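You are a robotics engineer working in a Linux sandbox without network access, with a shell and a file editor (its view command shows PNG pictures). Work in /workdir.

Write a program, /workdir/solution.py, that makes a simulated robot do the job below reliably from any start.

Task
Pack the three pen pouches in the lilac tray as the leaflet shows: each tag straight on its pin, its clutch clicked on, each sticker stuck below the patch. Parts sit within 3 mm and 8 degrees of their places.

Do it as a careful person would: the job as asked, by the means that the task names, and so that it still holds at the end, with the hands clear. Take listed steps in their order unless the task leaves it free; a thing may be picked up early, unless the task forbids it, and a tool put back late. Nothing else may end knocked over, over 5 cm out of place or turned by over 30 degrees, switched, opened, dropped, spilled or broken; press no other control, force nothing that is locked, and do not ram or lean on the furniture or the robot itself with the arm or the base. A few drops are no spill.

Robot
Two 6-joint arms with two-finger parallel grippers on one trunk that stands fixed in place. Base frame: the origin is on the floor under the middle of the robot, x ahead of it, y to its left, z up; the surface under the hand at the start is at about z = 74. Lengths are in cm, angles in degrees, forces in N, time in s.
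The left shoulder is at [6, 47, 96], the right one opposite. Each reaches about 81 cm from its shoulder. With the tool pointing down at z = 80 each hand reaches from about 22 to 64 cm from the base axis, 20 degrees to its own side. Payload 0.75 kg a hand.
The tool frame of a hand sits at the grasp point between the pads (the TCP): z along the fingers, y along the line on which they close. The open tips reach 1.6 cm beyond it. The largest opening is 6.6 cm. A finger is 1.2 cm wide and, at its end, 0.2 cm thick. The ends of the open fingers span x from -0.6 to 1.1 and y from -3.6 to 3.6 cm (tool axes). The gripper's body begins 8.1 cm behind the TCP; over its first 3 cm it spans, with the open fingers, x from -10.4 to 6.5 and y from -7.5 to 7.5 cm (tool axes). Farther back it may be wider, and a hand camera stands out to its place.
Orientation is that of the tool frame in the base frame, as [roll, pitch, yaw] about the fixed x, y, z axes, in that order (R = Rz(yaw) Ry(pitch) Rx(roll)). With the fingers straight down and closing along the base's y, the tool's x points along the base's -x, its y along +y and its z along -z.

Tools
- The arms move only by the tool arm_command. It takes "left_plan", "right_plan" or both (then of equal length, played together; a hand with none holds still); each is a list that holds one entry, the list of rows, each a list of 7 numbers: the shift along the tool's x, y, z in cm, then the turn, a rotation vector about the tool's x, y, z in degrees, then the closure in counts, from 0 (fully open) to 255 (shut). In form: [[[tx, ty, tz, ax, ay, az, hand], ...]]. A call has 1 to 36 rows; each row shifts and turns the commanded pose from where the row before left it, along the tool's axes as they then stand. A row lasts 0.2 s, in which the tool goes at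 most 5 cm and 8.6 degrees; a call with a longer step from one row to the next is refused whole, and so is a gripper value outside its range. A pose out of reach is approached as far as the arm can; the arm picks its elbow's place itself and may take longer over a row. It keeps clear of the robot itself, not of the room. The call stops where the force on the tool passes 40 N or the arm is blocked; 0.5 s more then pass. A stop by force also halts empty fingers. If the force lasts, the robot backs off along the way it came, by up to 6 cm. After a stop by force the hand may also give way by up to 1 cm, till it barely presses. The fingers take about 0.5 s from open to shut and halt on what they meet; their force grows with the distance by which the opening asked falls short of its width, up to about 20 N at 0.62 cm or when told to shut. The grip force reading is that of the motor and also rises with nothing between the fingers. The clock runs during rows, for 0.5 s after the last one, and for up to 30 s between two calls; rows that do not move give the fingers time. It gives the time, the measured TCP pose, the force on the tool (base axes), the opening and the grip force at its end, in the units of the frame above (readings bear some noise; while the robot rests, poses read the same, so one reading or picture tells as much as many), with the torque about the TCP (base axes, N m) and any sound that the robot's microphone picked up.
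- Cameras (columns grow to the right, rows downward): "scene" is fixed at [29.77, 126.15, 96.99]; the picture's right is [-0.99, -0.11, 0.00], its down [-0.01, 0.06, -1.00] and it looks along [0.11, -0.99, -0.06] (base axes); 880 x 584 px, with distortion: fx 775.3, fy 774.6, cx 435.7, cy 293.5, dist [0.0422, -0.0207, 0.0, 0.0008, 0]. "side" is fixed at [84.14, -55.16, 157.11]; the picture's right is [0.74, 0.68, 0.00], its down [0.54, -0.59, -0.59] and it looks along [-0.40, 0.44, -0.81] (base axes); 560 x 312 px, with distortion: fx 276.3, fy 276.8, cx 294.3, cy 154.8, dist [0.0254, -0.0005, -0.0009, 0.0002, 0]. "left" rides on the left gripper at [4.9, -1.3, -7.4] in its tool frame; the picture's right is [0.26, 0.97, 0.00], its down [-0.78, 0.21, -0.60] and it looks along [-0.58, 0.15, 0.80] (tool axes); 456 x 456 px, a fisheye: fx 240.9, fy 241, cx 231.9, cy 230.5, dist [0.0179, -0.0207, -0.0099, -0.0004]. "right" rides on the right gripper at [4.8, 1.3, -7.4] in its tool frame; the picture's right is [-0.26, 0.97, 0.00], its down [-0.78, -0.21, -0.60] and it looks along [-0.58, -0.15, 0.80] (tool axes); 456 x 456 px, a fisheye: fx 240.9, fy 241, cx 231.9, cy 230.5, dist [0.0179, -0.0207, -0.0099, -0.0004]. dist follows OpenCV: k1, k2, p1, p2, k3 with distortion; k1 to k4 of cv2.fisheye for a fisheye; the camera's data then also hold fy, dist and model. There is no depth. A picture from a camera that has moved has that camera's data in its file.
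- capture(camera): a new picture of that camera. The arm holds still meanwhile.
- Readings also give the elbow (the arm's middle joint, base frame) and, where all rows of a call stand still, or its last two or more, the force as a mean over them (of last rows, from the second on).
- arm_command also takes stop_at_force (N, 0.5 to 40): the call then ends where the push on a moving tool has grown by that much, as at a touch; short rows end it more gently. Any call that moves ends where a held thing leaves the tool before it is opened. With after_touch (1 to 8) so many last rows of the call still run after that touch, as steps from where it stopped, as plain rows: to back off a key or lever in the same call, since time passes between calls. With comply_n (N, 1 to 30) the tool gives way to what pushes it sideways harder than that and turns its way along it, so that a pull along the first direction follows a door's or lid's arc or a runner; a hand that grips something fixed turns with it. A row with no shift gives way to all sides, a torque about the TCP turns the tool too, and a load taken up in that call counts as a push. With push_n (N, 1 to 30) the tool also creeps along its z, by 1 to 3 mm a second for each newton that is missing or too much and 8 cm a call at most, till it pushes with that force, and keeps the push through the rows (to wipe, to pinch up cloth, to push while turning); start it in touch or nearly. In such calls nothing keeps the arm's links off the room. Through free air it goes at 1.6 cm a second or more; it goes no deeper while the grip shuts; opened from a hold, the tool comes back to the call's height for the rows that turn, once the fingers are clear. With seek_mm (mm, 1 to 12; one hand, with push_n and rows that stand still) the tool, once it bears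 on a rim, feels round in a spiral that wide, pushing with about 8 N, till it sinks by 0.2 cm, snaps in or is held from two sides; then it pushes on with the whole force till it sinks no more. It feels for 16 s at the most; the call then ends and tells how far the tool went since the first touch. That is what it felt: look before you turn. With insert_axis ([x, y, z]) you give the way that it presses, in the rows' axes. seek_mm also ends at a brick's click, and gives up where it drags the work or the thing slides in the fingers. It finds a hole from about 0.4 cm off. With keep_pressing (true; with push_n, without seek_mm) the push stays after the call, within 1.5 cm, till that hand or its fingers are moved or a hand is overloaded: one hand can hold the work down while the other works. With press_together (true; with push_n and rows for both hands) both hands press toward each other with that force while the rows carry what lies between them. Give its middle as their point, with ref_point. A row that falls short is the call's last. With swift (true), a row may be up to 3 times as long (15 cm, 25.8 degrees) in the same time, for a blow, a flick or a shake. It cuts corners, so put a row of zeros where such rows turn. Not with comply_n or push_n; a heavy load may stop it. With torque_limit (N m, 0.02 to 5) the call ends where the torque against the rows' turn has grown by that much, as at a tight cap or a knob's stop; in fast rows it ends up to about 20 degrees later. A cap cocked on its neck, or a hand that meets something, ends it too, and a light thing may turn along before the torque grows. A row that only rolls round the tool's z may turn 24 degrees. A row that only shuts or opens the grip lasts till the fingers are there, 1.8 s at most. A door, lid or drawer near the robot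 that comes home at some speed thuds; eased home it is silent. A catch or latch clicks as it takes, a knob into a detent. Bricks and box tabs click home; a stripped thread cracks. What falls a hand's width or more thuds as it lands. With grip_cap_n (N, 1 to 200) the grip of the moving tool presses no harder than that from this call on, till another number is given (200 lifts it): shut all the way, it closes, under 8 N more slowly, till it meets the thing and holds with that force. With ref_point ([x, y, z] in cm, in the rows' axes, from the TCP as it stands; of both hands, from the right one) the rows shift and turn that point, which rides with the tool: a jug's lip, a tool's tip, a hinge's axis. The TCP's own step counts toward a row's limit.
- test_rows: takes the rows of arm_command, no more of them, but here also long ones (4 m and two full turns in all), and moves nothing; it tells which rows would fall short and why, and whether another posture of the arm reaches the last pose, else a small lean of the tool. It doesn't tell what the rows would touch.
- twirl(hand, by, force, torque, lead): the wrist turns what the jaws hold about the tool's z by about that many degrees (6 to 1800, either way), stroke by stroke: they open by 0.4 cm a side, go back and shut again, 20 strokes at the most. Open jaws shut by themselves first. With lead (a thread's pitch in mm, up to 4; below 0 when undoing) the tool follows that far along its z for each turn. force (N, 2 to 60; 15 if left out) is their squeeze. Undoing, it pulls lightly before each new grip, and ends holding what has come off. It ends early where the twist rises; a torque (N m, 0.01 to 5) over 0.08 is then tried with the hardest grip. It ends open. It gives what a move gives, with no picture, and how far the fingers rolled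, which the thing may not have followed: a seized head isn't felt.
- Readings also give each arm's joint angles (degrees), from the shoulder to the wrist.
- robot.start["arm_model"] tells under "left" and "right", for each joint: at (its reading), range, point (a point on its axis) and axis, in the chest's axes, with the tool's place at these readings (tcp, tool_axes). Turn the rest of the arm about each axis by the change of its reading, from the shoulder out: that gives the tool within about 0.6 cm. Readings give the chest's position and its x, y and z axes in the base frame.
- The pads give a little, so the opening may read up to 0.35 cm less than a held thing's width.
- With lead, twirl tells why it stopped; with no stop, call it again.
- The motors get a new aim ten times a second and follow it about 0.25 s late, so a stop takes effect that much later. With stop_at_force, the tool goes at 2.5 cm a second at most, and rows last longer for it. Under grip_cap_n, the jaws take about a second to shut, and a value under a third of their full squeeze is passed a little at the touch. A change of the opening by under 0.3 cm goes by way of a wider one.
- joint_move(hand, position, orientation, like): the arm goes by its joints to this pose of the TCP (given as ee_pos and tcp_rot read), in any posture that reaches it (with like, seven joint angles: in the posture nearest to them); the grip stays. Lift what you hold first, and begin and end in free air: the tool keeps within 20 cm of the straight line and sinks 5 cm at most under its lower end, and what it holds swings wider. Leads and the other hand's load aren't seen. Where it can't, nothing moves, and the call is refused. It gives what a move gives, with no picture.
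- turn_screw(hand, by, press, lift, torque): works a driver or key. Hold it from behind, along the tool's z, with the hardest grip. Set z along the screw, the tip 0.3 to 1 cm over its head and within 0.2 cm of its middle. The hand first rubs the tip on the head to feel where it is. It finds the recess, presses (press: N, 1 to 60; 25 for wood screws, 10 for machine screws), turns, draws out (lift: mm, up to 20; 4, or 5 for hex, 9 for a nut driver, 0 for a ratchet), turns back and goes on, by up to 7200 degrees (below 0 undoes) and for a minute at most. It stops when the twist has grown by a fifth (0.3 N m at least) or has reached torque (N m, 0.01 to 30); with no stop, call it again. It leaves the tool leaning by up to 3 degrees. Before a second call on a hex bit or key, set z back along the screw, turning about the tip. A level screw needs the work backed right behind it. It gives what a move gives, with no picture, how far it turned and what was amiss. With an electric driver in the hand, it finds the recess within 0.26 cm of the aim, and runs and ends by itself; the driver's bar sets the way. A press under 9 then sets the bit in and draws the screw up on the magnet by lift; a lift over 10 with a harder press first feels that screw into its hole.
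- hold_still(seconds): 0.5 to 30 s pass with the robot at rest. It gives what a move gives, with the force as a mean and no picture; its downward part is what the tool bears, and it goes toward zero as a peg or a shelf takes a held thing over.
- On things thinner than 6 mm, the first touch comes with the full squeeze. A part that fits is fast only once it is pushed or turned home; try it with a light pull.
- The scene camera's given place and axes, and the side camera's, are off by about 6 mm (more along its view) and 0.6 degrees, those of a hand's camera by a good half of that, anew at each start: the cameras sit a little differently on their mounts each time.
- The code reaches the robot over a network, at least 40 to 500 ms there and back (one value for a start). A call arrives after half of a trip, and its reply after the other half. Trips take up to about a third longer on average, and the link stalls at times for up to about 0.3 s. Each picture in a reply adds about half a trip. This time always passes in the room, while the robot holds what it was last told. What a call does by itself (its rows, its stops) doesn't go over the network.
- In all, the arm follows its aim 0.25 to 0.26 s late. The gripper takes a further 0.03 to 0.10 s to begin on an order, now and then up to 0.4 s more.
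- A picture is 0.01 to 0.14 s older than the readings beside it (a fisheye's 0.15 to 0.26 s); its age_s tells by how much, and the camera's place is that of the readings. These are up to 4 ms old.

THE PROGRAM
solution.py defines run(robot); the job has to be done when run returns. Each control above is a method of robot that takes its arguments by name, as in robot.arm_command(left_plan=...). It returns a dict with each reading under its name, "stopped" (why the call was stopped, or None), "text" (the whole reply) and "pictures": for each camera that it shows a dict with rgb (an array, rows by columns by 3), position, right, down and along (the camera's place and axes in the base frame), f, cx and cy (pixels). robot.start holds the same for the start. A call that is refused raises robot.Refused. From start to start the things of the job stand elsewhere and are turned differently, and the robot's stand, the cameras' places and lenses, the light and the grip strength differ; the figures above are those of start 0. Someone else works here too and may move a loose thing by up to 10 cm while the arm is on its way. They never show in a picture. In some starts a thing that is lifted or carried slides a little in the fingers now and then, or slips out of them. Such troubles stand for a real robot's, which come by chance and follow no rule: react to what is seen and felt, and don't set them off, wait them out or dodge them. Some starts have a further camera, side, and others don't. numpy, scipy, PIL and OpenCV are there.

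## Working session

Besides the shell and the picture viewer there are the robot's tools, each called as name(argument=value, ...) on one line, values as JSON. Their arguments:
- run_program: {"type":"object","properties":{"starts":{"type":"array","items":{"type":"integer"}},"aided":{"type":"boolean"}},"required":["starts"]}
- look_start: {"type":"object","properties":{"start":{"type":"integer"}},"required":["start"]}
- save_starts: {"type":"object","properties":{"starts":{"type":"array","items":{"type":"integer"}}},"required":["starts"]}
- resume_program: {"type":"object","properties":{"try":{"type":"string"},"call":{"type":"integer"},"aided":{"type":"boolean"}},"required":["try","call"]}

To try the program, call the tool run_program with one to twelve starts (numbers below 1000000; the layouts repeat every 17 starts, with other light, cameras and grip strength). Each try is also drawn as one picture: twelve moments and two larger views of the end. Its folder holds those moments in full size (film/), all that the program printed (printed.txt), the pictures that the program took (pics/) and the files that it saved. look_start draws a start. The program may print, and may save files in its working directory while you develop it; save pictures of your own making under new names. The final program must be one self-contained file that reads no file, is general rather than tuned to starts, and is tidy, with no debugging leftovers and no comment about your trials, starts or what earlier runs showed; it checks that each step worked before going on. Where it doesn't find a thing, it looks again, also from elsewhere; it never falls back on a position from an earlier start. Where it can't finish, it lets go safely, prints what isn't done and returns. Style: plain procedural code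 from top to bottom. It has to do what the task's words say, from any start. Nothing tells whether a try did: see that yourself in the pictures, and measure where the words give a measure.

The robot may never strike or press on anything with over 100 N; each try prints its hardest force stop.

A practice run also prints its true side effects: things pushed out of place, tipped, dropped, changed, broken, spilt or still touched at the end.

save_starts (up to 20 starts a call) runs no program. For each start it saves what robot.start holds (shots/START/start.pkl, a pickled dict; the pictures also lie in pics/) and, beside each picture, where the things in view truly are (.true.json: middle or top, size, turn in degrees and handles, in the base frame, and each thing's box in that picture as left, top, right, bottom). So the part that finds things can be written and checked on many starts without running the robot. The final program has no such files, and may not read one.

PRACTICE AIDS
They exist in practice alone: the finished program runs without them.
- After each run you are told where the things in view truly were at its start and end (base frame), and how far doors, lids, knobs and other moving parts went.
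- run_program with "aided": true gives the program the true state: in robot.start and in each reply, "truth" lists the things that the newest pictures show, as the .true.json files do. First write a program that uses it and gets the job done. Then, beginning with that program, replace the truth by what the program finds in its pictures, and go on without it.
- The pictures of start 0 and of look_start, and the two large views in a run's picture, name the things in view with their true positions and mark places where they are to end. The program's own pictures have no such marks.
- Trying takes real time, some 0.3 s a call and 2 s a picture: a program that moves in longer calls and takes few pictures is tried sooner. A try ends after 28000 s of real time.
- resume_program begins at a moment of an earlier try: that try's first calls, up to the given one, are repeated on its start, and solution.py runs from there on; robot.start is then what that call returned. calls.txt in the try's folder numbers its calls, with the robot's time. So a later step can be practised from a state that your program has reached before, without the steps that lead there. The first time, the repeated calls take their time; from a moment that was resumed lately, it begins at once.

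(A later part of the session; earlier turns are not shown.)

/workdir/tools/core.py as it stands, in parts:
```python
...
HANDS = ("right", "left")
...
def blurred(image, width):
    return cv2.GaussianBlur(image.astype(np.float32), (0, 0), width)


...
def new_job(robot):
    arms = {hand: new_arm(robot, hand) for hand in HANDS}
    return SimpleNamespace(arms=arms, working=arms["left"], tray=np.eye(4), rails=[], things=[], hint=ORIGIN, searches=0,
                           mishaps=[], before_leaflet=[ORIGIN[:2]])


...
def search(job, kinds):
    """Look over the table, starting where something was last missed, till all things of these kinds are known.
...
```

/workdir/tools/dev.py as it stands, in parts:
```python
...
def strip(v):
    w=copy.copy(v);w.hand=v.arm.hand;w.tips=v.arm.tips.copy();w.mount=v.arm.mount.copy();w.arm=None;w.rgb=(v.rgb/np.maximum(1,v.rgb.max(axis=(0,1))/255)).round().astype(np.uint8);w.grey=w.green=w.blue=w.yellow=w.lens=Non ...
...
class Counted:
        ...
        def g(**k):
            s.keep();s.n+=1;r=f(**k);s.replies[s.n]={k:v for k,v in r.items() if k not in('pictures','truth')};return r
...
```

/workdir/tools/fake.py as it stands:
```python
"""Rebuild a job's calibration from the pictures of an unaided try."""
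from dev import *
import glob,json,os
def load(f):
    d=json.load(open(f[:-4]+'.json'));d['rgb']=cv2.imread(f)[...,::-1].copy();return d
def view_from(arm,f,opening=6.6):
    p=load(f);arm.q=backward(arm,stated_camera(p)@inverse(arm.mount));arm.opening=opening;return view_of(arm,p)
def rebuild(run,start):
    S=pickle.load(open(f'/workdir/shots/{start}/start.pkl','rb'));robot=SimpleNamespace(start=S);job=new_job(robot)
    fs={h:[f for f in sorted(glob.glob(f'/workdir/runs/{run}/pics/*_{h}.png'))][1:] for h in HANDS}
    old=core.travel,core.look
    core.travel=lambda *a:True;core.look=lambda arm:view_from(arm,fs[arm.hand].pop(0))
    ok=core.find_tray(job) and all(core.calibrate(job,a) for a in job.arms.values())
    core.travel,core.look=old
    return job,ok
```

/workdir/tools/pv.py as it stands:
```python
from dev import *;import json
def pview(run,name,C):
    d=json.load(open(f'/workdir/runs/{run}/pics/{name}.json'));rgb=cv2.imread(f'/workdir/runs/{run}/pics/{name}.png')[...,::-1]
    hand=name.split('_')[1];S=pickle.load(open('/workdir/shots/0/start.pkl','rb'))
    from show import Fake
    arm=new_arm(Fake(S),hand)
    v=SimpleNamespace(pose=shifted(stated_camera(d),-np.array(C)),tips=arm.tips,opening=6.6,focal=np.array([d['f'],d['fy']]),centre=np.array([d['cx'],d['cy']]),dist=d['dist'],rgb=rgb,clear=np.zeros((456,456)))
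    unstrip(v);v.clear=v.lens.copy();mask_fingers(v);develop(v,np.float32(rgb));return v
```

run_program(starts=[50005,60012,60013,60014,60015,60016,60017,60018,60019,60020,60021,60022])

```text
start 50005: the program ran to its end; ended at 1073 s after 470 calls; force stops 0; side effects: none; picture: runs/073_start50005/film.png
truly, at the start (base frame, cm): black pen pouch middle [47.1, 24.0, 77.0], turned -88.0 degrees; small hang tag middle [40.9, -21.5, 76.2], turned -87.0 degrees; domed sticker middle [40.9, -36.1, 76.3], turned -90.0 degrees; blue pen pouch middle [47.5, 15.5, 77.0], turned -91.0 degrees; small hang tag middle [47.5, -21.5, 76.2], turned -94.0 degrees; domed sticker middle [47.5, -36.1, 76.3], turned -90.0 degrees; red pen pouch middle [50.4, 35.6, 77.0], turned 52.0 degrees; small hang tag middle [54.1, -21.5, 76.2], turned -88.0 degrees; domed sticker middle [54.1, -36.1, 76.3], turned -90.0 degrees; pin clutch middle [59.1, -19.5, 75.5], turned -68.0 degrees; pin clutch middle [31.6, -40.9, 74.6], turned 26.0 degrees; pin clutch middle [60.2, -33.0, 74.7], turned 113.0 degrees; lilac packing tray middle [48.3, -2.5, 75.7], turned -90.0 degrees; green work board middle [47.5, -2.5, 75.0], turned -90.0 degrees
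truly, at the end (base frame, cm): black pen pouch middle [48.5, 5.7, 77.4], turned -90.0 degrees; small hang tag middle [53.3, -10.4, 78.6], turned -89.0 degrees; domed sticker middle [43.3, -10.4, 78.6], turned -90.0 degrees; blue pen pouch middle [48.4, -2.4, 77.4], turned -90.0 degrees; small hang tag middle [53.3, -2.3, 78.6], turned -90.0 degrees; domed sticker middle [43.3, -2.4, 78.6], turned -90.0 degrees; red pen pouch middle [48.4, -10.4, 77.4], turned -90.0 degrees; small hang tag middle [53.4, 5.7, 78.6], turned -91.0 degrees; domed sticker middle [43.1, 5.6, 78.6], turned -90.0 degrees; pin clutch middle [54.6, -2.4, 79.3], turned -54.0 degrees; pin clutch middle [54.7, 5.7, 79.3], turned -65.0 degrees; pin clutch middle [54.7, -10.4, 79.3], turned 156.0 degrees

start 60012: the program ran to its end; ended at 1345 s after 598 calls; force stops 0; side effects: none; picture: runs/073_start60012/film.png
truly, at the start (base frame, cm): black pen pouch middle [42.0, 28.5, 77.0], turned 94.0 degrees; small hang tag middle [45.9, -16.5, 76.2], turned -87.0 degrees; domed sticker middle [45.9, -31.1, 76.3], turned -90.0 degrees; blue pen pouch middle [64.9, 27.9, 76.9], turned -78.0 degrees; small hang tag middle [52.5, -16.5, 76.2], turned -94.0 degrees; domed sticker middle [52.5, -31.1, 76.3], turned -90.0 degrees; red pen pouch middle [51.1, 45.1, 76.1], turned -84.0 degrees; small hang tag middle [59.1, -16.5, 76.2], turned -88.0 degrees; domed sticker middle [59.1, -31.1, 76.3], turned -90.0 degrees; pin clutch middle [46.0, -40.8, 74.6], turned 0.0 degrees; pin clutch middle [34.7, -7.5, 74.6], turned 30.0 degrees; pin clutch middle [62.8, -22.6, 75.5], turned -77.0 degrees; lilac packing tray middle [53.3, 2.5, 75.7], turned -90.0 degrees; green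 work board middle [52.5, 2.5, 75.0], turned -90.0 degrees
truly, at the end (base frame, cm): black pen pouch middle [53.6, 10.2, 77.4], turned -90.0 degrees; small hang tag middle [58.3, -5.8, 78.6], turned -86.0 degrees; domed sticker middle [48.3, -5.6, 78.6], turned -89.0 degrees; blue pen pouch middle [53.5, 2.4, 77.4], turned -91.0 degrees; small hang tag middle [58.6, 10.3, 78.6], turned -95.0 degrees; domed sticker middle [48.4, 2.4, 78.6], turned -90.0 degrees; red pen pouch middle [53.4, -5.6, 77.4], turned -91.0 degrees; small hang tag middle [58.5, 2.3, 78.6], turned -90.0 degrees; domed sticker middle [48.5, 10.1, 78.6], turned -90.0 degrees; pin clutch middle [59.8, 2.3, 79.3], turned -74.0 degrees; pin clutch middle [59.9, 10.2, 79.3], turned 44.0 degrees; pin clutch middle [59.7, -5.7, 79.3], turned -47.0 degrees

start 60013: the program ran to its end; ended at 1082 s after 485 calls; force stops 0; side effects: none; picture: runs/073_start60013/film.png
truly, at the start (base frame, cm): black pen pouch middle [47.1, 24.0, 77.0], turned -88.0 degrees; small hang tag middle [40.9, -21.5, 76.2], turned -87.0 degrees; domed sticker middle [40.9, -36.1, 76.3], turned -90.0 degrees; blue pen pouch middle [47.5, 15.5, 77.0], turned -91.0 degrees; small hang tag middle [47.5, -21.5, 76.2], turned -94.0 degrees; domed sticker middle [47.5, -36.1, 76.3], turned -90.0 degrees; red pen pouch middle [40.0, 35.4, 77.0], turned 101.0 degrees; small hang tag middle [54.1, -21.5, 76.2], turned -88.0 degrees; domed sticker middle [54.1, -36.1, 76.3], turned -90.0 degrees; pin clutch middle [32.5, 11.2, 74.6], turned -103.0 degrees; pin clutch middle [35.7, -26.0, 75.5], turned 54.0 degrees; pin clutch middle [53.6, -48.6, 74.6], turned 34.0 degrees
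truly, at the end (base frame, cm): black pen pouch middle [48.5, 5.6, 77.4], turned -90.0 degrees; small hang tag middle [53.5, -10.7, 78.6], turned -88.0 degrees; domed sticker middle [43.4, -10.6, 78.7], turned -90.0 degrees; blue pen pouch middle [48.5, -2.4, 77.4], turned -90.0 degrees; small hang tag middle [53.5, -2.5, 78.6], turned -85.0 degrees; domed sticker middle [43.4, -2.3, 78.7], turned -89.0 degrees; red pen pouch middle [48.6, -10.6, 77.4], turned -90.0 degrees; small hang tag middle [53.4, 5.5, 78.6], turned -88.0 degrees; domed sticker middle [43.5, 5.6, 78.6], turned -91.0 degrees; pin clutch middle [54.7, 5.6, 79.3], turned -132.0 degrees; pin clutch middle [54.8, -10.6, 79.3], turned 56.0 degrees; pin clutch middle [54.8, -2.4, 79.3], turned 141.0 degrees

start 60014: the program ran to its end; ended at 1516 s after 652 calls; force stops 0; side effects: none; picture: runs/073_start60014/film.png
truly, at the start (base frame, cm): black pen pouch middle [49.5, 26.7, 77.0], turned 89.0 degrees; small hang tag middle [45.9, -21.5, 76.2], turned -87.0 degrees; domed sticker middle [45.9, -36.1, 76.3], turned -90.0 degrees; blue pen pouch middle [52.5, 15.5, 77.0], turned -91.0 degrees; small hang tag middle [52.5, -21.5, 76.2], turned -94.0 degrees; domed sticker middle [52.5, -36.1, 76.3], turned -90.0 degrees; red pen pouch middle [58.0, 35.5, 77.0], turned 96.0 degrees; small hang tag middle [59.1, -21.5, 76.2], turned -88.0 degrees; domed sticker middle [59.1, -36.1, 76.3], turned -90.0 degrees; pin clutch middle [37.0, -36.5, 74.6], turned -52.0 degrees; pin clutch middle [67.0, -16.3, 74.6], turned -14.0 degrees; green work board middle [52.5, -2.5, 75.0], turned -90.0 degrees; lilac packing tray middle [53.3, -2.5, 75.7], turned -90.0 degrees
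truly, at the end (base frame, cm): black pen pouch middle [53.6, 5.6, 77.4], turned -90.0 degrees; small hang tag middle [58.6, -10.6, 78.6], turned -88.0 degrees; domed sticker middle [48.5, -10.5, 78.6], turned -90.0 degrees; blue pen pouch middle [53.7, -2.3, 77.4], turned -90.0 degrees; small hang tag middle [58.5, 5.6, 78.6], turned -90.0 degrees; domed sticker middle [48.6, -2.2, 78.6], turned -90.0 degrees; red pen pouch middle [53.6, -10.4, 77.4], turned -91.0 degrees; small hang tag middle [58.6, -2.4, 78.6], turned -86.0 degrees; domed sticker middle [48.5, 5.5, 78.6], turned -88.0 degrees; pin clutch middle [59.9, -2.3, 79.3], turned -121.0 degrees; pin clutch middle [59.8, 5.7, 79.3], turned -14.0 degrees; pin clutch middle [59.9, -10.5, 79.3], turned -168.0 degrees

start 60015: the program ran to its end; ended at 1385 s after 614 calls; force stops 0; side effects: none; picture: runs/073_start60015/film.png
truly, at the start (base frame, cm): black pen pouch middle [32.4, 28.8, 77.0], turned -86.0 degrees; small hang tag middle [35.9, -16.5, 76.2], turned -87.0 degrees; domed sticker middle [35.9, -31.1, 76.3], turned -90.0 degrees; blue pen pouch middle [42.5, 20.5, 77.0], turned -91.0 degrees; small hang tag middle [42.5, -16.5, 76.2], turned -94.0 degrees; domed sticker middle [42.5, -31.1, 76.3], turned -90.0 degrees; red pen pouch middle [52.5, 35.9, 77.0], turned -96.0 degrees; small hang tag middle [49.1, -16.5, 76.2], turned -88.0 degrees; domed sticker middle [49.1, -31.1, 76.3], turned -90.0 degrees; pin clutch middle [33.2, -45.7, 74.6], turned 136.0 degrees; pin clutch middle [27.8, -5.6, 74.6], turned 76.0 degrees; lilac packing tray middle [43.3, 2.5, 75.7], turned -90.0 degrees; green work board middle [42.5, 2.5, 75.0], turned -90.0 degrees
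truly, at the end (base frame, cm): black pen pouch middle [43.4, 10.7, 77.4], turned -90.0 degrees; small hang tag middle [48.3, -5.5, 78.6], turned -88.0 degrees; domed sticker middle [38.3, -5.4, 78.6], turned -95.0 degrees; blue pen pouch middle [43.5, 2.7, 77.4], turned -90.0 degrees; small hang tag middle [48.4, 2.7, 78.6], turned -86.0 degrees; domed sticker middle [38.1, 2.8, 78.6], turned -89.0 degrees; red pen pouch middle [43.4, -5.4, 77.4], turned -91.0 degrees; small hang tag middle [48.3, 10.7, 78.6], turned -89.0 degrees; domed sticker middle [38.2, 10.7, 78.6], turned -90.0 degrees; pin clutch middle [49.7, 2.7, 79.3], turned -15.0 degrees; pin clutch middle [49.7, 10.7, 79.3], turned 30.0 degrees; pin clutch middle [49.6, -5.5, 79.3], turned -119.0 degrees

start 60016: the program ran to its end; ended at 1207 s after 505 calls; force stops 0; side effects: none; picture: runs/073_start60016/film.png
truly, at the start (base frame, cm): black pen pouch middle [43.1, 10.0, 77.0], turned 85.0 degrees; small hang tag middle [40.9, -36.5, 76.2], turned -87.0 degrees; domed sticker middle [40.9, -51.1, 76.3], turned -90.0 degrees; blue pen pouch middle [47.5, 0.5, 77.0], turned -91.0 degrees; small hang tag middle [47.5, -36.5, 76.2], turned -94.0 degrees; domed sticker middle [47.5, -51.1, 76.3], turned -90.0 degrees; red pen pouch middle [48.2, 24.5, 76.7], turned -149.0 degrees; small hang tag middle [54.1, -36.5, 76.2], turned -88.0 degrees; domed sticker middle [54.1, -51.1, 76.3], turned -90.0 degrees; pin clutch middle [30.5, -27.3, 74.6], turned 178.0 degrees; pin clutch middle [35.0, -62.3, 74.6], turned -118.0 degrees; pin clutch middle [69.0, -30.7, 74.6], turned -177.0 degrees; lilac packing tray middle [48.3, -17.5, 75.7], turned -90.0 degrees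; green work board middle [47.5, -17.5, 75.0], turned -90.0 degrees
truly, at the end (base frame, cm): black pen pouch middle [48.6, -9.4, 77.4], turned -90.0 degrees; small hang tag middle [53.4, -25.3, 78.6], turned -95.0 degrees; domed sticker middle [43.2, -25.3, 78.6], turned -85.0 degrees; blue pen pouch middle [48.6, -17.5, 77.4], turned -91.0 degrees; small hang tag middle [53.5, -9.5, 78.6], turned -87.0 degrees; domed sticker middle [43.4, -17.5, 78.6], turned -91.0 degrees; red pen pouch middle [48.5, -25.3, 77.4], turned -90.0 degrees; small hang tag middle [53.5, -17.5, 78.6], turned -91.0 degrees; domed sticker middle [43.5, -9.3, 78.6], turned -91.0 degrees; pin clutch middle [54.8, -17.6, 79.3], turned 178.0 degrees; pin clutch middle [54.7, -25.3, 79.3], turned -160.0 degrees; pin clutch middle [54.8, -9.4, 79.3], turned -124.0 degrees; green work board middle [47.5, -17.5, 75.0], turned -90.0 degrees; lilac packing tray middle [48.4, -17.5, 75.7], turned -90.0 degrees

start 60017: the program ran to its end; ended at 1143 s after 509 calls; force stops 0; side effects: none; picture: runs/073_start60017/film.png
truly, at the start (base frame, cm): black pen pouch middle [42.1, 19.0, 77.0], turned -88.0 degrees; small hang tag middle [35.9, -26.5, 76.2], turned -87.0 degrees; domed sticker middle [35.9, -41.1, 76.3], turned -90.0 degrees; blue pen pouch middle [42.5, 10.5, 77.0], turned -91.0 degrees; small hang tag middle [42.5, -26.5, 76.2], turned -94.0 degrees; domed sticker middle [42.5, -41.1, 76.3], turned -90.0 degrees; red pen pouch middle [46.1, 40.5, 76.1], turned -88.0 degrees; small hang tag middle [49.1, -26.5, 76.2], turned -88.0 degrees; domed sticker middle [49.1, -41.1, 76.3], turned -90.0 degrees; pin clutch middle [63.4, -45.3, 74.6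], turned -66.0 degrees; pin clutch middle [57.6, -29.7, 74.6], turned -91.0 degrees; pin clutch middle [29.7, -27.2, 74.6], turned -85.0 degrees; lilac packing tray middle [43.3, -7.5, 75.7], turned -90.0 degrees; green work board middle [42.5, -7.5, 75.0], turned -90.0 degrees
truly, at the end (base frame, cm): black pen pouch middle [43.6, 0.8, 77.4], turned -90.0 degrees; small hang tag middle [48.5, -7.3, 78.6], turned -85.0 degrees; domed sticker middle [38.3, -15.2, 78.6], turned -91.0 degrees; blue pen pouch middle [43.6, -7.4, 77.4], turned -89.0 degrees; small hang tag middle [48.5, 0.9, 78.6], turned -93.0 degrees; domed sticker middle [38.4, -7.4, 78.6], turned -89.0 degrees; red pen pouch middle [43.5, -15.3, 77.4], turned -91.0 degrees; small hang tag middle [48.5, -15.3, 78.6], turned -92.0 degrees; domed sticker middle [38.3, 0.8, 78.6], turned -91.0 degrees; pin clutch middle [49.8, -7.3, 79.3], turned -20.0 degrees; pin clutch middle [49.8, 0.8, 79.3], turned -62.0 degrees; pin clutch middle [49.8, -15.3, 79.3], turned -40.0 degrees

start 60018: the program ran to its end; ended at 1202 s after 544 calls; force stops 0; side effects: none; picture: runs/073_start60018/film.png
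truly, at the start (base frame, cm): black pen pouch middle [47.1, 24.0, 77.0], turned -88.0 degrees; small hang tag middle [40.9, -21.5, 76.2], turned -87.0 degrees; domed sticker middle [40.9, -36.1, 76.3], turned -90.0 degrees; blue pen pouch middle [47.5, 15.5, 77.0], turned -91.0 degrees; small hang tag middle [47.5, -21.5, 76.2], turned -94.0 degrees; domed sticker middle [47.5, -36.1, 76.3], turned -90.0 degrees; red pen pouch middle [50.4, 35.6, 77.0], turned 52.0 degrees; small hang tag middle [54.1, -21.5, 76.2], turned -88.0 degrees; domed sticker middle [54.1, -36.1, 76.3], turned -90.0 degrees; pin clutch middle [59.1, -19.5, 75.5], turned -68.0 degrees; pin clutch middle [31.6, -40.9, 74.6], turned 26.0 degrees; pin clutch middle [60.2, -33.0, 74.7], turned 113.0 degrees; lilac packing tray middle [48.3, -2.5, 75.7], turned -90.0 degrees; green work board middle [47.5, -2.5, 75.0], turned -90.0 degrees
truly, at the end (base frame, cm): black pen pouch middle [48.5, 5.6, 77.4], turned -90.0 degrees; small hang tag middle [53.3, -10.4, 78.6], turned -86.0 degrees; domed sticker middle [43.3, -10.6, 78.6], turned -89.0 degrees; blue pen pouch middle [48.4, -2.4, 77.4], turned -90.0 degrees; small hang tag middle [53.3, -2.3, 78.6], turned -90.0 degrees; domed sticker middle [43.4, -2.4, 78.6], turned -90.0 degrees; red pen pouch middle [48.4, -10.5, 77.4], turned -89.0 degrees; small hang tag middle [53.5, 5.6, 78.6], turned -90.0 degrees; domed sticker middle [43.4, 5.6, 78.6], turned -89.0 degrees; pin clutch middle [54.7, -2.4, 79.3], turned -54.0 degrees; pin clutch middle [54.8, 5.6, 79.3], turned -64.0 degrees; pin clutch middle [54.6, -10.4, 79.3], turned 156.0 degrees

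start 60019: the program ran to its end; ended at 1099 s after 507 calls; force stops 0; side effects: none; picture: runs/073_start60019/film.png
truly, at the start (base frame, cm): black pen pouch middle [42.1, 9.0, 77.0], turned -88.0 degrees; small hang tag middle [35.9, -36.5, 76.2], turned -87.0 degrees; domed sticker middle [35.9, -51.1, 76.3], turned -90.0 degrees; blue pen pouch middle [42.5, 0.5, 77.0], turned -91.0 degrees; small hang tag middle [42.5, -36.5, 76.2], turned -94.0 degrees; domed sticker middle [42.5, -51.1, 76.3], turned -90.0 degrees; red pen pouch middle [44.5, 22.5, 76.9], turned -14.0 degrees; small hang tag middle [49.1, -36.5, 76.2], turned -88.0 degrees; domed sticker middle [49.1, -51.1, 76.3], turned -90.0 degrees; pin clutch middle [54.3, -33.2, 75.5], turned 77.0 degrees; pin clutch middle [36.1, -62.7, 74.6], turned -14.0 degrees; pin clutch middle [26.7, -40.9, 74.6], turned -122.0 degrees; lilac packing tray middle [43.3, -17.5, 75.7], turned -90.0 degrees; green work board middle [42.5, -17.5, 75.0], turned -90.0 degrees
truly, at the end (base frame, cm): black pen pouch middle [43.4, -9.3, 77.4], turned -90.0 degrees; small hang tag middle [48.3, -17.6, 78.6], turned -89.0 degrees; domed sticker middle [38.3, -25.3, 78.6], turned -91.0 degrees; blue pen pouch middle [43.3, -17.5, 77.4], turned -91.0 degrees; small hang tag middle [48.4, -9.4, 78.6], turned -87.0 degrees; domed sticker middle [38.3, -17.5, 78.6], turned -92.0 degrees; red pen pouch middle [43.5, -25.5, 77.4], turned -91.0 degrees; small hang tag middle [48.4, -25.5, 78.6], turned -91.0 degrees; domed sticker middle [38.3, -9.4, 78.6], turned -91.0 degrees; pin clutch middle [49.7, -9.3, 79.3], turned 107.0 degrees; pin clutch middle [49.7, -25.6, 79.3], turned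 -60.0 degrees; pin clutch middle [49.6, -17.6, 79.3], turned -108.0 degrees; green work board middle [42.5, -17.5, 75.0], turned -90.0 degrees; lilac packing tray middle [43.4, -17.5, 75.7], turned -90.0 degrees

start 60020: the program ran to its end; ended at 1175 s after 519 calls; force stops 0; side effects: none; picture: runs/073_start60020/film.png
truly, at the start (base frame, cm): black pen pouch middle [52.2, 19.4, 76.1], turned -95.0 degrees; small hang tag middle [35.9, -46.5, 76.2], turned -87.0 degrees; domed sticker middle [35.9, -61.1, 76.3], turned -90.0 degrees; blue pen pouch middle [30.7, -4.8, 77.0], turned -55.0 degrees; small hang tag middle [42.5, -46.5, 76.2], turned -94.0 degrees; domed sticker middle [42.5, -61.1, 76.3], turned -90.0 degrees; red pen pouch middle [50.2, 0.8, 77.0], turned 117.0 degrees; small hang tag middle [49.1, -46.5, 76.2], turned -88.0 degrees; domed sticker middle [49.1, -61.1, 76.3], turned -90.0 degrees; pin clutch middle [28.0, -26.3, 74.6], turned 157.0 degrees; pin clutch middle [55.5, -56.4, 74.6], turned 23.0 degrees; pin clutch middle [41.9, -69.6, 74.6], turned -98.0 degrees; lilac packing tray middle [43.3, -27.5, 75.7], turned -90.0 degrees; green work board middle [42.5, -27.5, 75.0], turned -90.0 degrees; tagging leaflet middle [77.3, -36.4, 87.3], turned -97.0 degrees
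truly, at the end (base frame, cm): black pen pouch middle [43.4, -19.4, 77.4], turned -89.0 degrees; small hang tag middle [48.4, -35.6, 78.6], turned -85.0 degrees; domed sticker middle [38.4, -35.3, 78.6], turned -95.0 degrees; blue pen pouch middle [43.5, -27.5, 77.4], turned -90.0 degrees; small hang tag middle [48.3, -19.4, 78.6], turned -88.0 degrees; domed sticker middle [38.4, -27.5, 78.6], turned -89.0 degrees; red pen pouch middle [43.5, -35.5, 77.4], turned -91.0 degrees; small hang tag middle [48.4, -27.4, 78.6], turned -89.0 degrees; domed sticker middle [38.1, -19.5, 78.6], turned -88.0 degrees; pin clutch middle [49.6, -19.3, 79.3], turned 159.0 degrees; pin clutch middle [49.8, -27.5, 79.3], turned 69.0 degrees; pin clutch middle [49.7, -35.5, 79.3], turned -113.0 degrees; green work board middle [42.5, -27.5, 75.0], turned -90.0 degrees; lilac packing tray middle [43.4, -27.5, 75.7], turned -90.0 degrees

start 60021: the program ran to its end; ended at 1411 s after 586 calls; force stops 0; side effects: none; picture: runs/073_start60021/film.png
truly, at the start (base frame, cm): black pen pouch middle [52.1, 24.0, 77.0], turned -88.0 degrees; small hang tag middle [45.9, -21.5, 76.2], turned -87.0 degrees; domed sticker middle [45.9, -36.1, 76.3], turned -90.0 degrees; blue pen pouch middle [52.5, 15.5, 77.0], turned -91.0 degrees; small hang tag middle [52.5, -21.5, 76.2], turned -94.0 degrees; domed sticker middle [52.5, -36.1, 76.3], turned -90.0 degrees; red pen pouch middle [44.6, 32.6, 77.0], turned 80.0 degrees; small hang tag middle [59.1, -21.5, 76.2], turned -88.0 degrees; domed sticker middle [59.1, -36.1, 76.3], turned -90.0 degrees; pin clutch middle [36.3, -6.8, 74.6], turned 44.0 degrees; pin clutch middle [68.2, -31.5, 74.6], turned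 -132.0 degrees; green work board middle [52.5, -2.5, 75.0], turned -90.0 degrees; lilac packing tray middle [53.3, -2.5, 75.7], turned -90.0 degrees
truly, at the end (base frame, cm): black pen pouch middle [53.6, 5.6, 77.4], turned -90.0 degrees; small hang tag middle [58.4, -10.7, 78.6], turned -86.0 degrees; domed sticker middle [48.3, -10.7, 78.6], turned -89.0 degrees; blue pen pouch middle [53.6, -2.5, 77.4], turned -91.0 degrees; small hang tag middle [58.6, 5.7, 78.6], turned -92.0 degrees; domed sticker middle [48.6, -2.4, 78.6], turned -90.0 degrees; red pen pouch middle [53.4, -10.7, 77.4], turned -90.0 degrees; small hang tag middle [58.6, -2.6, 78.6], turned -91.0 degrees; domed sticker middle [48.3, 5.6, 78.6], turned -92.0 degrees; pin clutch middle [59.7, -10.7, 79.3], turned -40.0 degrees; pin clutch middle [59.9, 5.6, 79.3], turned 59.0 degrees; pin clutch middle [59.9, -2.6, 79.3], turned -72.0 degrees
truly, parts that move: brown mailer left front ear turns from 90 (shut) to 0 (open) degrees: -0 at the start, -0 to -0 on the way, -0 at the end; brown mailer front wall turns from 90 (shut) to 0 (open) degrees: 0 at the start, 0 to 0 on the way, 0 at the end; brown mailer right front ear turns from 90 (shut) to 0 (open) degrees: -0 at the start, -0 to -0 on the way, -0 at the end

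start 60022: the program ran to its end; ended at 1444 s after 650 calls; force stops 0; side effects: none; picture: runs/073_start60022/film.png
truly, at the start (base frame, cm): black pen pouch middle [33.7, 22.7, 77.0], turned -57.0 degrees; small hang tag middle [35.9, -26.5, 76.2], turned -87.0 degrees; domed sticker middle [35.9, -41.1, 76.3], turned -90.0 degrees; blue pen pouch middle [42.5, 10.5, 77.0], turned -91.0 degrees; small hang tag middle [42.5, -26.5, 76.2], turned -94.0 degrees; domed sticker middle [42.5, -41.1, 76.3], turned -90.0 degrees; red pen pouch middle [52.3, 26.0, 77.0], turned -90.0 degrees; small hang tag middle [49.1, -26.5, 76.2], turned -88.0 degrees; domed sticker middle [49.1, -41.1, 76.3], turned -90.0 degrees; pin clutch middle [57.5, -13.5, 74.6], turned -37.0 degrees; pin clutch middle [31.0, -41.1, 75.5], turned 140.0 degrees; pin clutch middle [55.5, -32.0, 74.7], turned 77.0 degrees; lilac packing tray middle [43.3, -7.5, 75.7], turned -90.0 degrees; green work board middle [42.5, -7.5, 75.0], turned -90.0 degrees
truly, at the end (base frame, cm): black pen pouch middle [43.5, 0.7, 77.4], turned -90.0 degrees; small hang tag middle [48.5, -7.6, 78.6], turned -89.0 degrees; domed sticker middle [38.3, -15.6, 78.6], turned -90.0 degrees; blue pen pouch middle [43.5, -7.4, 77.4], turned -91.0 degrees; small hang tag middle [48.5, 0.7, 78.6], turned -92.0 degrees; domed sticker middle [38.4, -7.4, 78.6], turned -91.0 degrees; red pen pouch middle [43.3, -15.5, 77.4], turned -90.0 degrees; small hang tag middle [48.3, -15.5, 78.6], turned -91.0 degrees; domed sticker middle [38.4, 0.7, 78.7], turned -90.0 degrees; pin clutch middle [49.7, 0.7, 79.3], turned -32.0 degrees; pin clutch middle [49.8, -7.5, 79.3], turned -71.0 degrees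; pin clutch middle [49.6, -15.5, 79.3], turned 16.0 degrees
```

```bash
cd /workdir/tools; python judge2.py 073 | cut -c1-200; python judge2.py 070 2>&1| cut -c1-170
```

```text
073_start50005 | pouch n3 1.6mm 0deg | tag n3 1.7mm 1deg | sticker n3 2.4mm 1deg | printed: -
073_start60012 | pouch n1 2.0mm 0deg | tag n1 1.5mm 4deg | sticker n1 1.6mm 1deg | printed: -
073_start60013 | pouch n3 2.1mm 0deg | tag n2 1.5mm 2deg | sticker n3 1.1mm 1deg | printed: -
073_start60014 | pouch n2 1.8mm 1deg | tag n0 | sticker n2 2.3mm 0deg | printed: -
073_start60015 | pouch n3 1.3mm 1deg | tag n3 2.3mm 9deg | sticker n3 2.2mm 4deg | printed: -
073_start60016 | pouch n3 1.6mm 1deg | tag n3 1.0mm 4deg | sticker n3 1.3mm 5deg | printed: -
073_start60017 | pouch n3 1.6mm 0deg | tag n1 2.1mm 1deg | sticker n3 1.2mm 1deg | printed: -
073_start60018 | pouch n3 1.4mm 1deg | tag n2 0.8mm 3deg | sticker n3 0.9mm 1deg | printed: -
073_start60019 | pouch n3 1.5mm 1deg | tag n3 2.2mm 6deg | sticker n3 1.1mm 1deg | printed: -
073_start60020 | pouch n3 1.2mm 1deg | tag n3 1.9mm 5deg | sticker n3 1.7mm 4deg | printed: -
073_start60021 | pouch n1 0.6mm 0deg | tag n1 2.1mm 6deg | sticker n1 0.4mm 1deg | printed: -
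073_start60022 | pouch n3 1.2mm 1deg | tag n2 3.9mm 2deg | sticker n3 1.1mm 0deg | printed: -
070_start50004 | pouch n3 2.1mm 1deg | tag n2 1.4mm 2deg | sticker n3 2.1mm 2deg | printed: -
070_start50005 | pouch n0 | tag n0 | sticker n0 | printed: The tray wasn't made out.
Not done: the red pouch isn't in its place.
Not done: the blue pouch isn't in its place.
Not done: the black pouch isn't in its place.
Not done: the red pouch's tag isn't in 
070_start50006 | pouch n3 1.6mm 1deg | tag n3 2.6mm 12deg | sticker n3 1.7mm 2deg | printed: -
070_start50007 | pouch n3 1.5mm 0deg | tag n3 1.2mm 2deg | sticker n1 0.2mm 0deg | printed: Not done: the red pouch's sticker isn't in its place.
070_start50008 | pouch n3 2.1mm 1deg | tag n3 1.6mm 2deg | sticker n3 2.6mm 0deg | printed: -
070_start50009 | pouch n3 1.9mm 1deg | tag n3 2.2mm 7deg | sticker n3 1.7mm 0deg | printed: -
070_start50010 | pouch n3 1.8mm 1deg | tag n2 1.8mm 4deg | sticker n3 1.8mm 1deg | printed: -
070_start50011 | pouch n3 1.9mm 1deg | tag n2 1.7mm 4deg | sticker n3 1.3mm 1deg | printed: -
070_start50012 | pouch n3 2.2mm 1deg | tag n3 1.6mm 8deg | sticker n3 0.6mm 1deg | printed: -
070_start50013 | pouch n3 1.3mm 1deg | tag n2 1.8mm 1deg | sticker n3 1.0mm 1deg | printed: -
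070_start50014 | pouch n3 1.6mm 0deg | tag n2 1.7mm 4deg | sticker n3 1.5mm 1deg | printed: -
070_start50015 | pouch n3 0.9mm 1deg | tag n2 2.0mm 2deg | sticker n3 1.2mm 2deg | printed: -
```

View /workdir/runs/073_start60017/film.png

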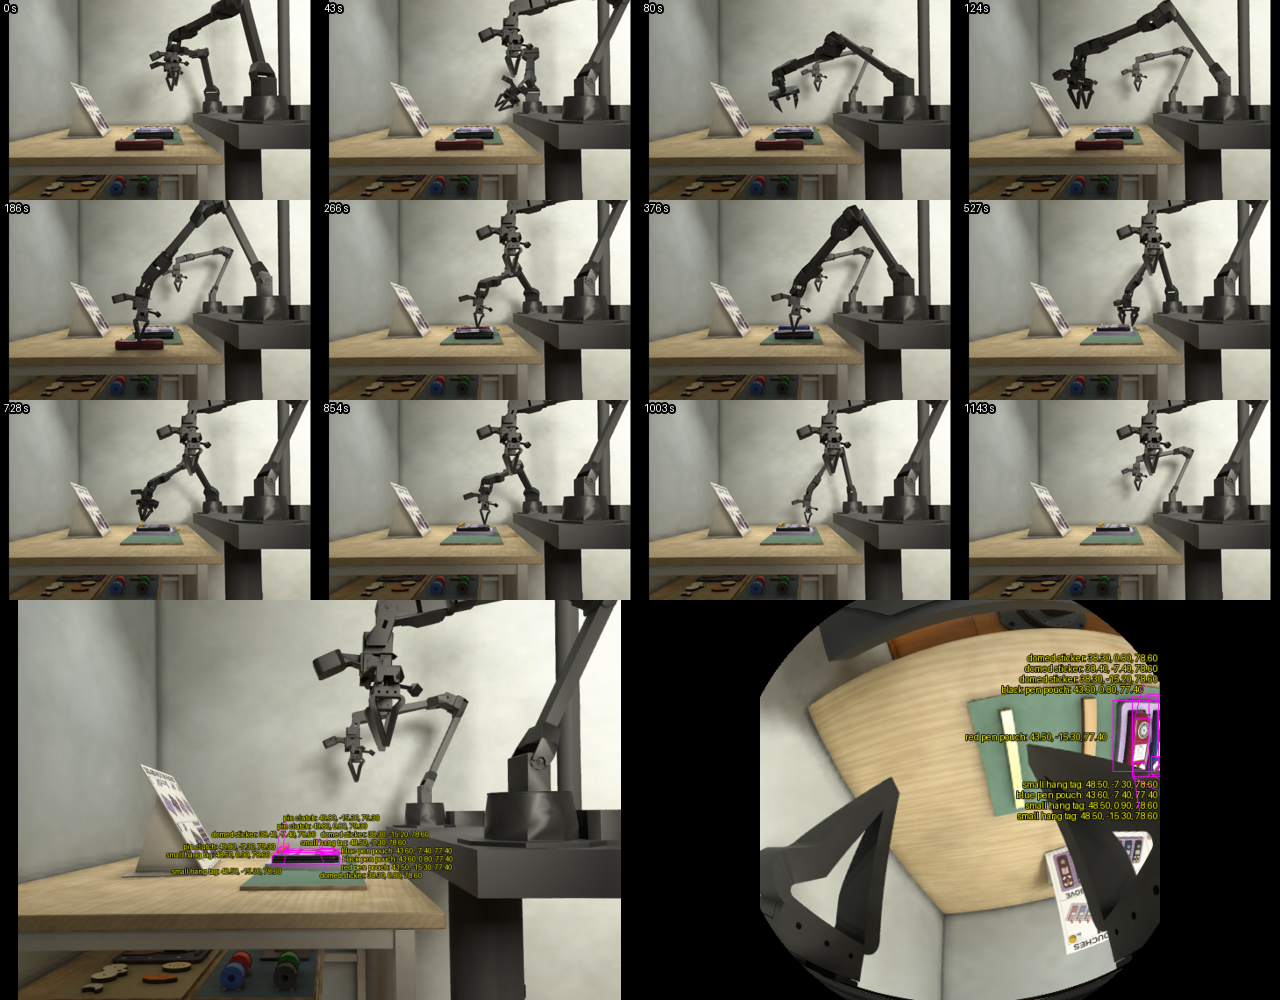

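```bash
cd /workdir/tools; cat > t6.py <<'E'
import numpy as np
# per start: pouches, tags, stickers (x,y,turn) and clutches (x,y), as reported after run 073
D={
50005:("48.5 5.7 -90 48.4 -2.4 -90 48.4 -10.4 -90","53.3 -10.4 -89 53.3 -2.3 -90 53.4 5.7 -91","43.3 -10.4 -90 43.3 -2.4 -90 43.1 5.6 -90","54.6 -2.4 54.7 5.7 54.7 -10.4"),
60012:("53.6 10.2 -90 53.5 2.4 -91 53.4 -5.6 -91","58.3 -5.8 -86 58.6 10.3 -95 58.5 2.3 -90","48.3 -5.6 -89 48.4 2.4 -90 48.5 10.1 -90","59.8 2.3 59.9 10.2 59.7 -5.7"),
60013:("48.5 5.6 -90 48.5 -2.4 -90 48.6 -10.6 -90","53.5 -10.7 -88 53.5 -2.5 -85 53.4 5.5 -88","43.4 -10.6 -90 43.4 -2.3 -89 43.5 5.6 -91","54.7 5.6 54.8 -10.6 54.8 -2.4"),
60014:("53.6 5.6 -90 53.7 -2.3 -90 53.6 -10.4 -91","58.6 -10.6 -88 58.5 5.6 -90 58.6 -2.4 -86","48.5 -10.5 -90 48.6 -2.2 -90 48.5 5.5 -88","59.9 -2.3 59.8 5.7 59.9 -10.5"),
60015:("43.4 10.7 -90 43.5 2.7 -90 43.4 -5.4 -91","48.3 -5.5 -88 48.4 2.7 -86 48.3 10.7 -89","38.3 -5.4 -95 38.1 2.8 -89 38.2 10.7 -90","49.7 2.7 49.7 10.7 49.6 -5.5"),
60016:("48.6 -9.4 -90 48.6 -17.5 -91 48.5 -25.3 -90","53.4 -25.3 -95 53.5 -9.5 -87 53.5 -17.5 -91","43.2 -25.3 -85 43.4 -17.5 -91 43.5 -9.3 -91","54.8 -17.6 54.7 -25.3 54.8 -9.4"),
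60017:("43.6 0.8 -90 43.6 -7.4 -89 43.5 -15.3 -91","48.5 -7.3 -85 48.5 0.9 -93 48.5 -15.3 -92","38.3 -15.2 -91 38.4 -7.4 -89 38.3 0.8 -91","49.8 -7.3 49.8 0.8 49.8 -15.3"),
60018:("48.5 5.6 -90 48.4 -2.4 -90 48.4 -10.5 -89","53.3 -10.4 -86 53.3 -2.3 -90 53.5 5.6 -90","43.3 -10.6 -89 43.4 -2.4 -90 43.4 5.6 -89","54.7 -2.4 54.8 5.6 54.6 -10.4"),
60019:("43.4 -9.3 -90 43.3 -17.5 -91 43.5 -25.5 -91","48.3 -17.6 -89 48.4 -9.4 -87 48.4 -25.5 -91","38.3 -25.3 -91 38.3 -17.5 -92 38.3 -9.4 -91","49.7 -9.3 49.7 -25.6 49.6 -17.6"),
60020:("43.4 -19.4 -89 43.5 -27.5 -90 43.5 -35.5 -91","48.4 -35.6 -85 48.3 -19.4 -88 48.4 -27.4 -89","38.4 -35.3 -95 38.4 -27.5 -89 38.1 -19.5 -88","49.6 -19.3 49.8 -27.5 49.7 -35.5"),
60021:("53.6 5.6 -90 53.6 -2.5 -91 53.4 -10.7 -90","58.4 -10.7 -86 58.6 5.7 -92 58.6 -2.6 -91","48.3 -10.7 -89 48.6 -2.4 -90 48.3 5.6 -92","59.7 -10.7 59.9 5.6 59.9 -2.6"),
60022:("43.5 0.7 -90 43.5 -7.4 -91 43.3 -15.5 -90","48.5 -7.6 -89 48.5 0.7 -92 48.3 -15.5 -91","38.3 -15.6 -90 38.4 -7.4 -91 38.4 0.7 -90","49.7 0.7 49.8 -7.5 49.6 -15.5")}
for s,r in D.items():
    P,T,S,C=(np.array(x.split(),float).reshape(3,-1) for x in r);P,T,S,C=(a[np.argsort(a[:,1])] for a in (P,T,S,C))
    u=np.stack([np.cos(np.radians(P[:,2]+90)),np.sin(np.radians(P[:,2]+90))],1);o=str(s)
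    for n,A,d in (('tag',T,4.92),('sticker',S,-5.1),('clutch',C,6.2)):
        o+=f" | {n} {np.linalg.norm(A[:,:2]-P[:,:2]-d*u,axis=1).max()*10:.1f}mm"+(f" {np.abs(A[:,2]-P[:,2]).max():.0f}deg" if A.shape[1]>2 else '')
    print(o)
E
python t6.py; cat > t7.py <<'E'
from fake import *
S=pickle.load(open('/workdir/shots/50005/start.pkl','rb'));job=new_job(SimpleNamespace(start=S))
rows={}
for d in sorted(glob.glob('/workdir/runs/*_start*'))+sorted(glob.glob('/workdir/shots/*')):
    s=d.split('start')[-1].split('/')[-1]
    for h in HANDS:
        f=f'{d}/pics/000_{h}.png'
        if (s,h) in rows or not os.path.exists(f) or not s.isdigit(): continue
        v=job.arms[h].view;rgb=cv2.imread(f)[...,::-1].astype(np.float32);fin=v.lens>v.clear
        m=np.median(rgb[fin],axis=0);c=(m+4)/(1.09,1,.88);g=rgb[...,1]
        core_=cv2.erode(np.uint8(fin),np.ones((15,15)))>0
        noise=np.median(np.abs(g-blurred(g,2))[core_]);rim=(cv2.dilate(np.uint8(fin),np.ones((9,9)))>0)&~core_&(cv2.erode(v.lens,np.ones((31,31)))>0)
        gr=lambda a:np.percentile(np.hypot(*np.gradient(a))[rim],95)
        rows[s,h]=np.r_[c[0]/c[1],c[2]/c[1],np.median(g[v.clear>0]),(g[v.clear>0]>=250).mean(),noise,gr(g)/gr(blurred(g,2))]
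A=np.array(list(rows.values()));K=list(rows)
print(len(A),'red blue median clipped noise sharp');print(np.percentile(A,[0,1,5,50,95,99,100],axis=0))
f=lambda I,j:' '.join(f'{K[i][0]}{K[i][1][0]}:{A[i,j]:.2f}' for i in I)
for j,n in enumerate('red blue median clipped noise sharp'.split()): print(n,'HI',f(np.argsort(-A[:,j])[:5],j),' LO',f(np.argsort(A[:,j])[:5],j))
E
python t7.py
```

```text
50005 | tag 1.0mm 1deg | sticker 3.2mm 0deg | clutch 1.0mm
60012 | tag 1.3mm 5deg | sticker 1.0mm 2deg | clutch 1.0mm
60013 | tag 1.3mm 5deg | sticker 1.0mm 1deg | clutch 1.0mm
60014 | tag 1.4mm 4deg | sticker 1.9mm 2deg | clutch 1.0mm
60015 | tag 0.2mm 4deg | sticker 3.2mm 4deg | clutch 1.0mm
60016 | tag 1.0mm 5deg | sticker 2.0mm 5deg | clutch 0.1mm
60017 | tag 1.2mm 4deg | sticker 2.0mm 1deg | clutch 1.5mm
60018 | tag 1.0mm 3deg | sticker 1.0mm 1deg | clutch 1.0mm
60019 | tag 1.3mm 3deg | sticker 1.5mm 1deg | clutch 1.0mm
60020 | tag 1.0mm 6deg | sticker 2.0mm 4deg | clutch 1.1mm
60021 | tag 1.3mm 4deg | sticker 2.0mm 2deg | clutch 1.0mm
60022 | tag 1.4mm 2deg | sticker 1.4mm 0deg | clutch 1.0mm
336 red blue median clipped noise sharp
[[  0.62   0.75 110.     0.     0.8    0.93]
 [  0.89   0.93 127.7    0.     0.82   1.63]
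 [  0.92   0.97 135.     0.     0.85   1.72]
 [  0.98   1.05 164.     0.01   0.93   2.11]
 [  1.04   1.14 196.25   0.17   1.04   2.57]
 [  1.08   1.16 212.9    0.27   1.11   2.69]
 [  1.57   1.45 246.     0.48   1.19   2.84]]
red HI 19l:1.57 46r:1.12 1007l:1.10 20033l:1.09 50009r:1.07  LO 50005r:0.62 210l:0.86 220l:0.88 31001r:0.89 30006r:0.90
blue HI 50005r:1.45 20034r:1.18 210l:1.18 210r:1.16 1018l:1.16  LO 19l:0.75 309l:0.90 213l:0.92 19r:0.93 46r:0.94
median HI 1003l:246.00 1019r:222.00 1004r:222.00 10r:215.00 1014l:209.00  LO 60018l:110.00 8l:122.00 1022l:127.00 46l:127.00 40101l:129.00
clipped HI 1003l:0.48 1004r:0.31 1008r:0.29 1019r:0.27 1014l:0.27  LO 22l:0.00 27l:0.00 19r:0.00 210r:0.00 209r:0.00
noise HI 31003r:1.19 1003l:1.17 210l:1.13 30008l:1.11 0l:1.11  LO 1022l:0.80 60018r:0.81 40112r:0.82 1015l:0.82 61r:0.82
sharp HI 20026r:2.84 60012l:2.73 315l:2.72 60022l:2.70 205l:2.68  LO 22l:0.93 30003l:1.52 14l:1.61 10l:1.62 60013l:1.64
```

save_starts(starts=[70001,70002,70003,70004,70005,70006,70007,70008,70009,70010,70011,70012,70013,70014,70015,70016,70017,70018,70019,70020])

```text
shots/70001: start.pkl, pics/000_scene.true.json, pics/000_right.true.json, pics/000_left.true.json, pics/000_side.true.json
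shots/70002: start.pkl, pics/000_scene.true.json, pics/000_right.true.json, pics/000_left.true.json, pics/000_side.true.json
shots/70003: start.pkl, pics/000_scene.true.json, pics/000_right.true.json, pics/000_left.true.json, pics/000_side.true.json
shots/70004: start.pkl, pics/000_scene.true.json, pics/000_right.true.json, pics/000_left.true.json, pics/000_side.true.json
shots/70005: start.pkl, pics/000_scene.true.json, pics/000_right.true.json, pics/000_left.true.json, pics/000_side.true.json
shots/70006: start.pkl, pics/000_scene.true.json, pics/000_right.true.json, pics/000_left.true.json, pics/000_side.true.json
shots/70007: start.pkl, pics/000_scene.true.json, pics/000_right.true.json, pics/000_left.true.json, pics/000_side.true.json
shots/70008: start.pkl, pics/000_scene.true.json, pics/000_right.true.json, pics/000_left.true.json, pics/000_side.true.json
shots/70009: start.pkl, pics/000_scene.true.json, pics/000_right.true.json, pics/000_left.true.json, pics/000_side.true.json
shots/70010: start.pkl, pics/000_scene.true.json, pics/000_right.true.json, pics/000_left.true.json, pics/000_side.true.json
shots/70011: start.pkl, pics/000_scene.true.json, pics/000_right.true.json, pics/000_left.true.json, pics/000_side.true.json
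shots/70012: start.pkl, pics/000_scene.true.json, pics/000_right.true.json, pics/000_left.true.json, pics/000_side.true.json
shots/70013: start.pkl, pics/000_scene.true.json, pics/000_right.true.json, pics/000_left.true.json, pics/000_side.true.json
shots/70014: start.pkl, pics/000_scene.true.json, pics/000_right.true.json, pics/000_left.true.json, pics/000_side.true.json
shots/70015: start.pkl, pics/000_scene.true.json, pics/000_right.true.json, pics/000_left.true.json, pics/000_side.true.json
shots/70016: start.pkl, pics/000_scene.true.json, pics/000_right.true.json, pics/000_left.true.json, pics/000_side.true.json
shots/70017: start.pkl, pics/000_scene.true.json, pics/000_right.true.json, pics/000_left.true.json, pics/000_side.true.json
shots/70018: start.pkl, pics/000_scene.true.json, pics/000_right.true.json, pics/000_left.true.json, pics/000_side.true.json
shots/70019: start.pkl, pics/000_scene.true.json, pics/000_right.true.json, pics/000_left.true.json, pics/000_side.true.json
shots/70020: start.pkl, pics/000_scene.true.json, pics/000_right.true.json, pics/000_left.true.json, pics/000_side.true.json
```

```bash
cd /workdir/tools; python t7.py | tail -6; python - <<'E'
import re,glob,numpy as np
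np.set_printoptions(precision=2,suppress=True,linewidth=200)
first=[];last=[]
for f in sorted(glob.glob('/workdir/runs/06[79]_*/trace.txt')):
    rev=False;mv=None;L={}
    for l in open(f):
        if 'MOVE' in l: mv=l
        m=re.search(r'CHECK v\d+ sticker (\w+) (\w+) \(([-\d.]+),([-\d.]+),([-\d.]+) y([-\d]+)',l)
        if m:
            r=[float(m[3]),float(m[4]),m[2]=='True']
            if 'review' in mv: L[m[1]]=r
            else:
                h=re.search(r'y([-\d]+)p([-\d]+)$',mv.strip());first.append(r+[int(h[1]),int(h[2])])
    last+=L.values()
A=np.array(first);B=np.array(last)
print(len(A),'mean',A[:,:2].mean(0),'median',np.median(A[:,:2],0),'sd',A[:,:2].std(0))
r=np.hypot(*A[:,:2].T);print('first',np.histogram(r,[0,.05,.1,.14,.17,.2,.22,.25,.3,1])[0])
print(A[r>.16][np.argsort(r[r>.16])])
r=np.hypot(*B[:,:2].T);print('last',len(B),B[:,:2].mean(0),np.histogram(r,[0,.05,.1,.14,.17,.2,.22,.25,.3,1])[0])
for p in sorted(set(A[:,4])): k=A[:,4]==p;print(p,k.sum(),np.median(A[k,:2],0),A[k,:2].std(0))
E
python - <<'E'
import cv2,glob,numpy as np
f=lambda s,h:cv2.imread(glob.glob(f'/workdir/runs/*_start{s}/pics/000_{h}.png')[0])
cv2.imwrite('/workdir/v/a.png',np.hstack([f(22,'left'),f(22,'right'),f(1003,'left')]))
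E
ls -d ../runs/*_start22 ../runs/*_start19
```

```text
red HI 19l:1.57 46r:1.12 1007l:1.10 20033l:1.09 50009r:1.07  LO 50005r:0.62 70013r:0.85 70001l:0.85 210l:0.86 220l:0.88
blue HI 50005r:1.45 20034r:1.18 210l:1.18 210r:1.16 1018l:1.16  LO 19l:0.75 309l:0.90 213l:0.92 19r:0.93 46r:0.94
median HI 70005r:254.00 1003l:246.00 1019r:222.00 1004r:222.00 10r:215.00  LO 60018l:110.00 8l:122.00 1022l:127.00 46l:127.00 40101l:129.00
clipped HI 70005r:0.56 1003l:0.48 1004r:0.31 70015r:0.30 70012l:0.29  LO 22l:0.00 8l:0.00 27l:0.00 19r:0.00 70018r:0.00
noise HI 31003r:1.19 1003l:1.17 70005r:1.16 210l:1.13 70015r:1.12  LO 1022l:0.80 60018r:0.81 70011r:0.81 40112r:0.82 1015l:0.82
sharp HI 20026r:2.84 70004l:2.81 60012l:2.73 315l:2.72 60022l:2.70  LO 22l:0.93 70012l:1.43 30003l:1.52 70005l:1.53 14l:1.61
86 mean [-0.02  0.  ] median [-0.02  0.  ] sd [0.09 0.15]
first [11 21 17 10  6  5  4  4  8]
[[ -0.06  -0.15   1.     0.     5.  ]
 [  0.12   0.11   1.    10.     5.  ]
 [  0.04  -0.16   1.     1.     5.  ]
 [  0.05   0.16   1.     0.    15.  ]
 [  0.13   0.11   1.    29.    25.  ]
 [ -0.06   0.16   1.    10.    15.  ]
 [  0.16  -0.06   1.    30.    30.  ]
 [  0.04   0.17   1.    10.     5.  ]
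 [  0.07  -0.17   1.     1.     5.  ]
 [  0.14   0.14   1.    30.    25.  ]
 [ -0.18   0.09   1.     0.     5.  ]
 [  0.14  -0.15   1.    11.     5.  ]
 [ -0.03  -0.21   1.     0.     5.  ]
 [ -0.16  -0.14   1.     1.     5.  ]
 [ -0.06  -0.21   1.     0.     5.  ]
 [ -0.21  -0.07   0.    10.     5.  ]
 [ -0.18  -0.13   1.     0.     5.  ]
 [ -0.17   0.15   1.    -1.    10.  ]
 [  0.22   0.1    0.     0.     5.  ]
 [ -0.02  -0.25   0.     0.     5.  ]
 [ -0.14  -0.21   0.     0.     5.  ]
 [  0.05   0.25   0.     0.    10.  ]
 [  0.01   0.28   0.    41.    25.  ]
 [ -0.02   0.3    0.     0.    15.  ]
 [ -0.32   0.12   0.    29.    25.  ]
 [  0.01   0.36   0.     1.     5.  ]
 [ -0.03   0.37   0.     0.     5.  ]
 [ -0.12   0.36   0.     0.     5.  ]
 [ -0.02  -0.39   0.   -10.     5.  ]
 [ -0.12  -0.41   0.     0.     5.  ]
 [ -0.28  -0.39   0.     1.     5.  ]]
last 72 [-0.01  0.01] [16 20 15  7 10  4  0  0  0]
5.0 63 [-0.01 -0.03] [0.08 0.15]
10.0 6 [-0.04  0.06] [0.07 0.1 ]
15.0 6 [-0.03  0.09] [0.05 0.14]
25.0 7 [0.07 0.11] [0.16 0.11]
30.0 2 [0.09 0.04] [0.07 0.1 ]
40.0 2 [-0.1   0.01] [0.06 0.01]
../runs/034_start22
../runs/037_start19
../runs/038_start19
../runs/039_start19
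../runs/040_start19
../runs/041_start19
../runs/042_start19
../runs/043_start19
```

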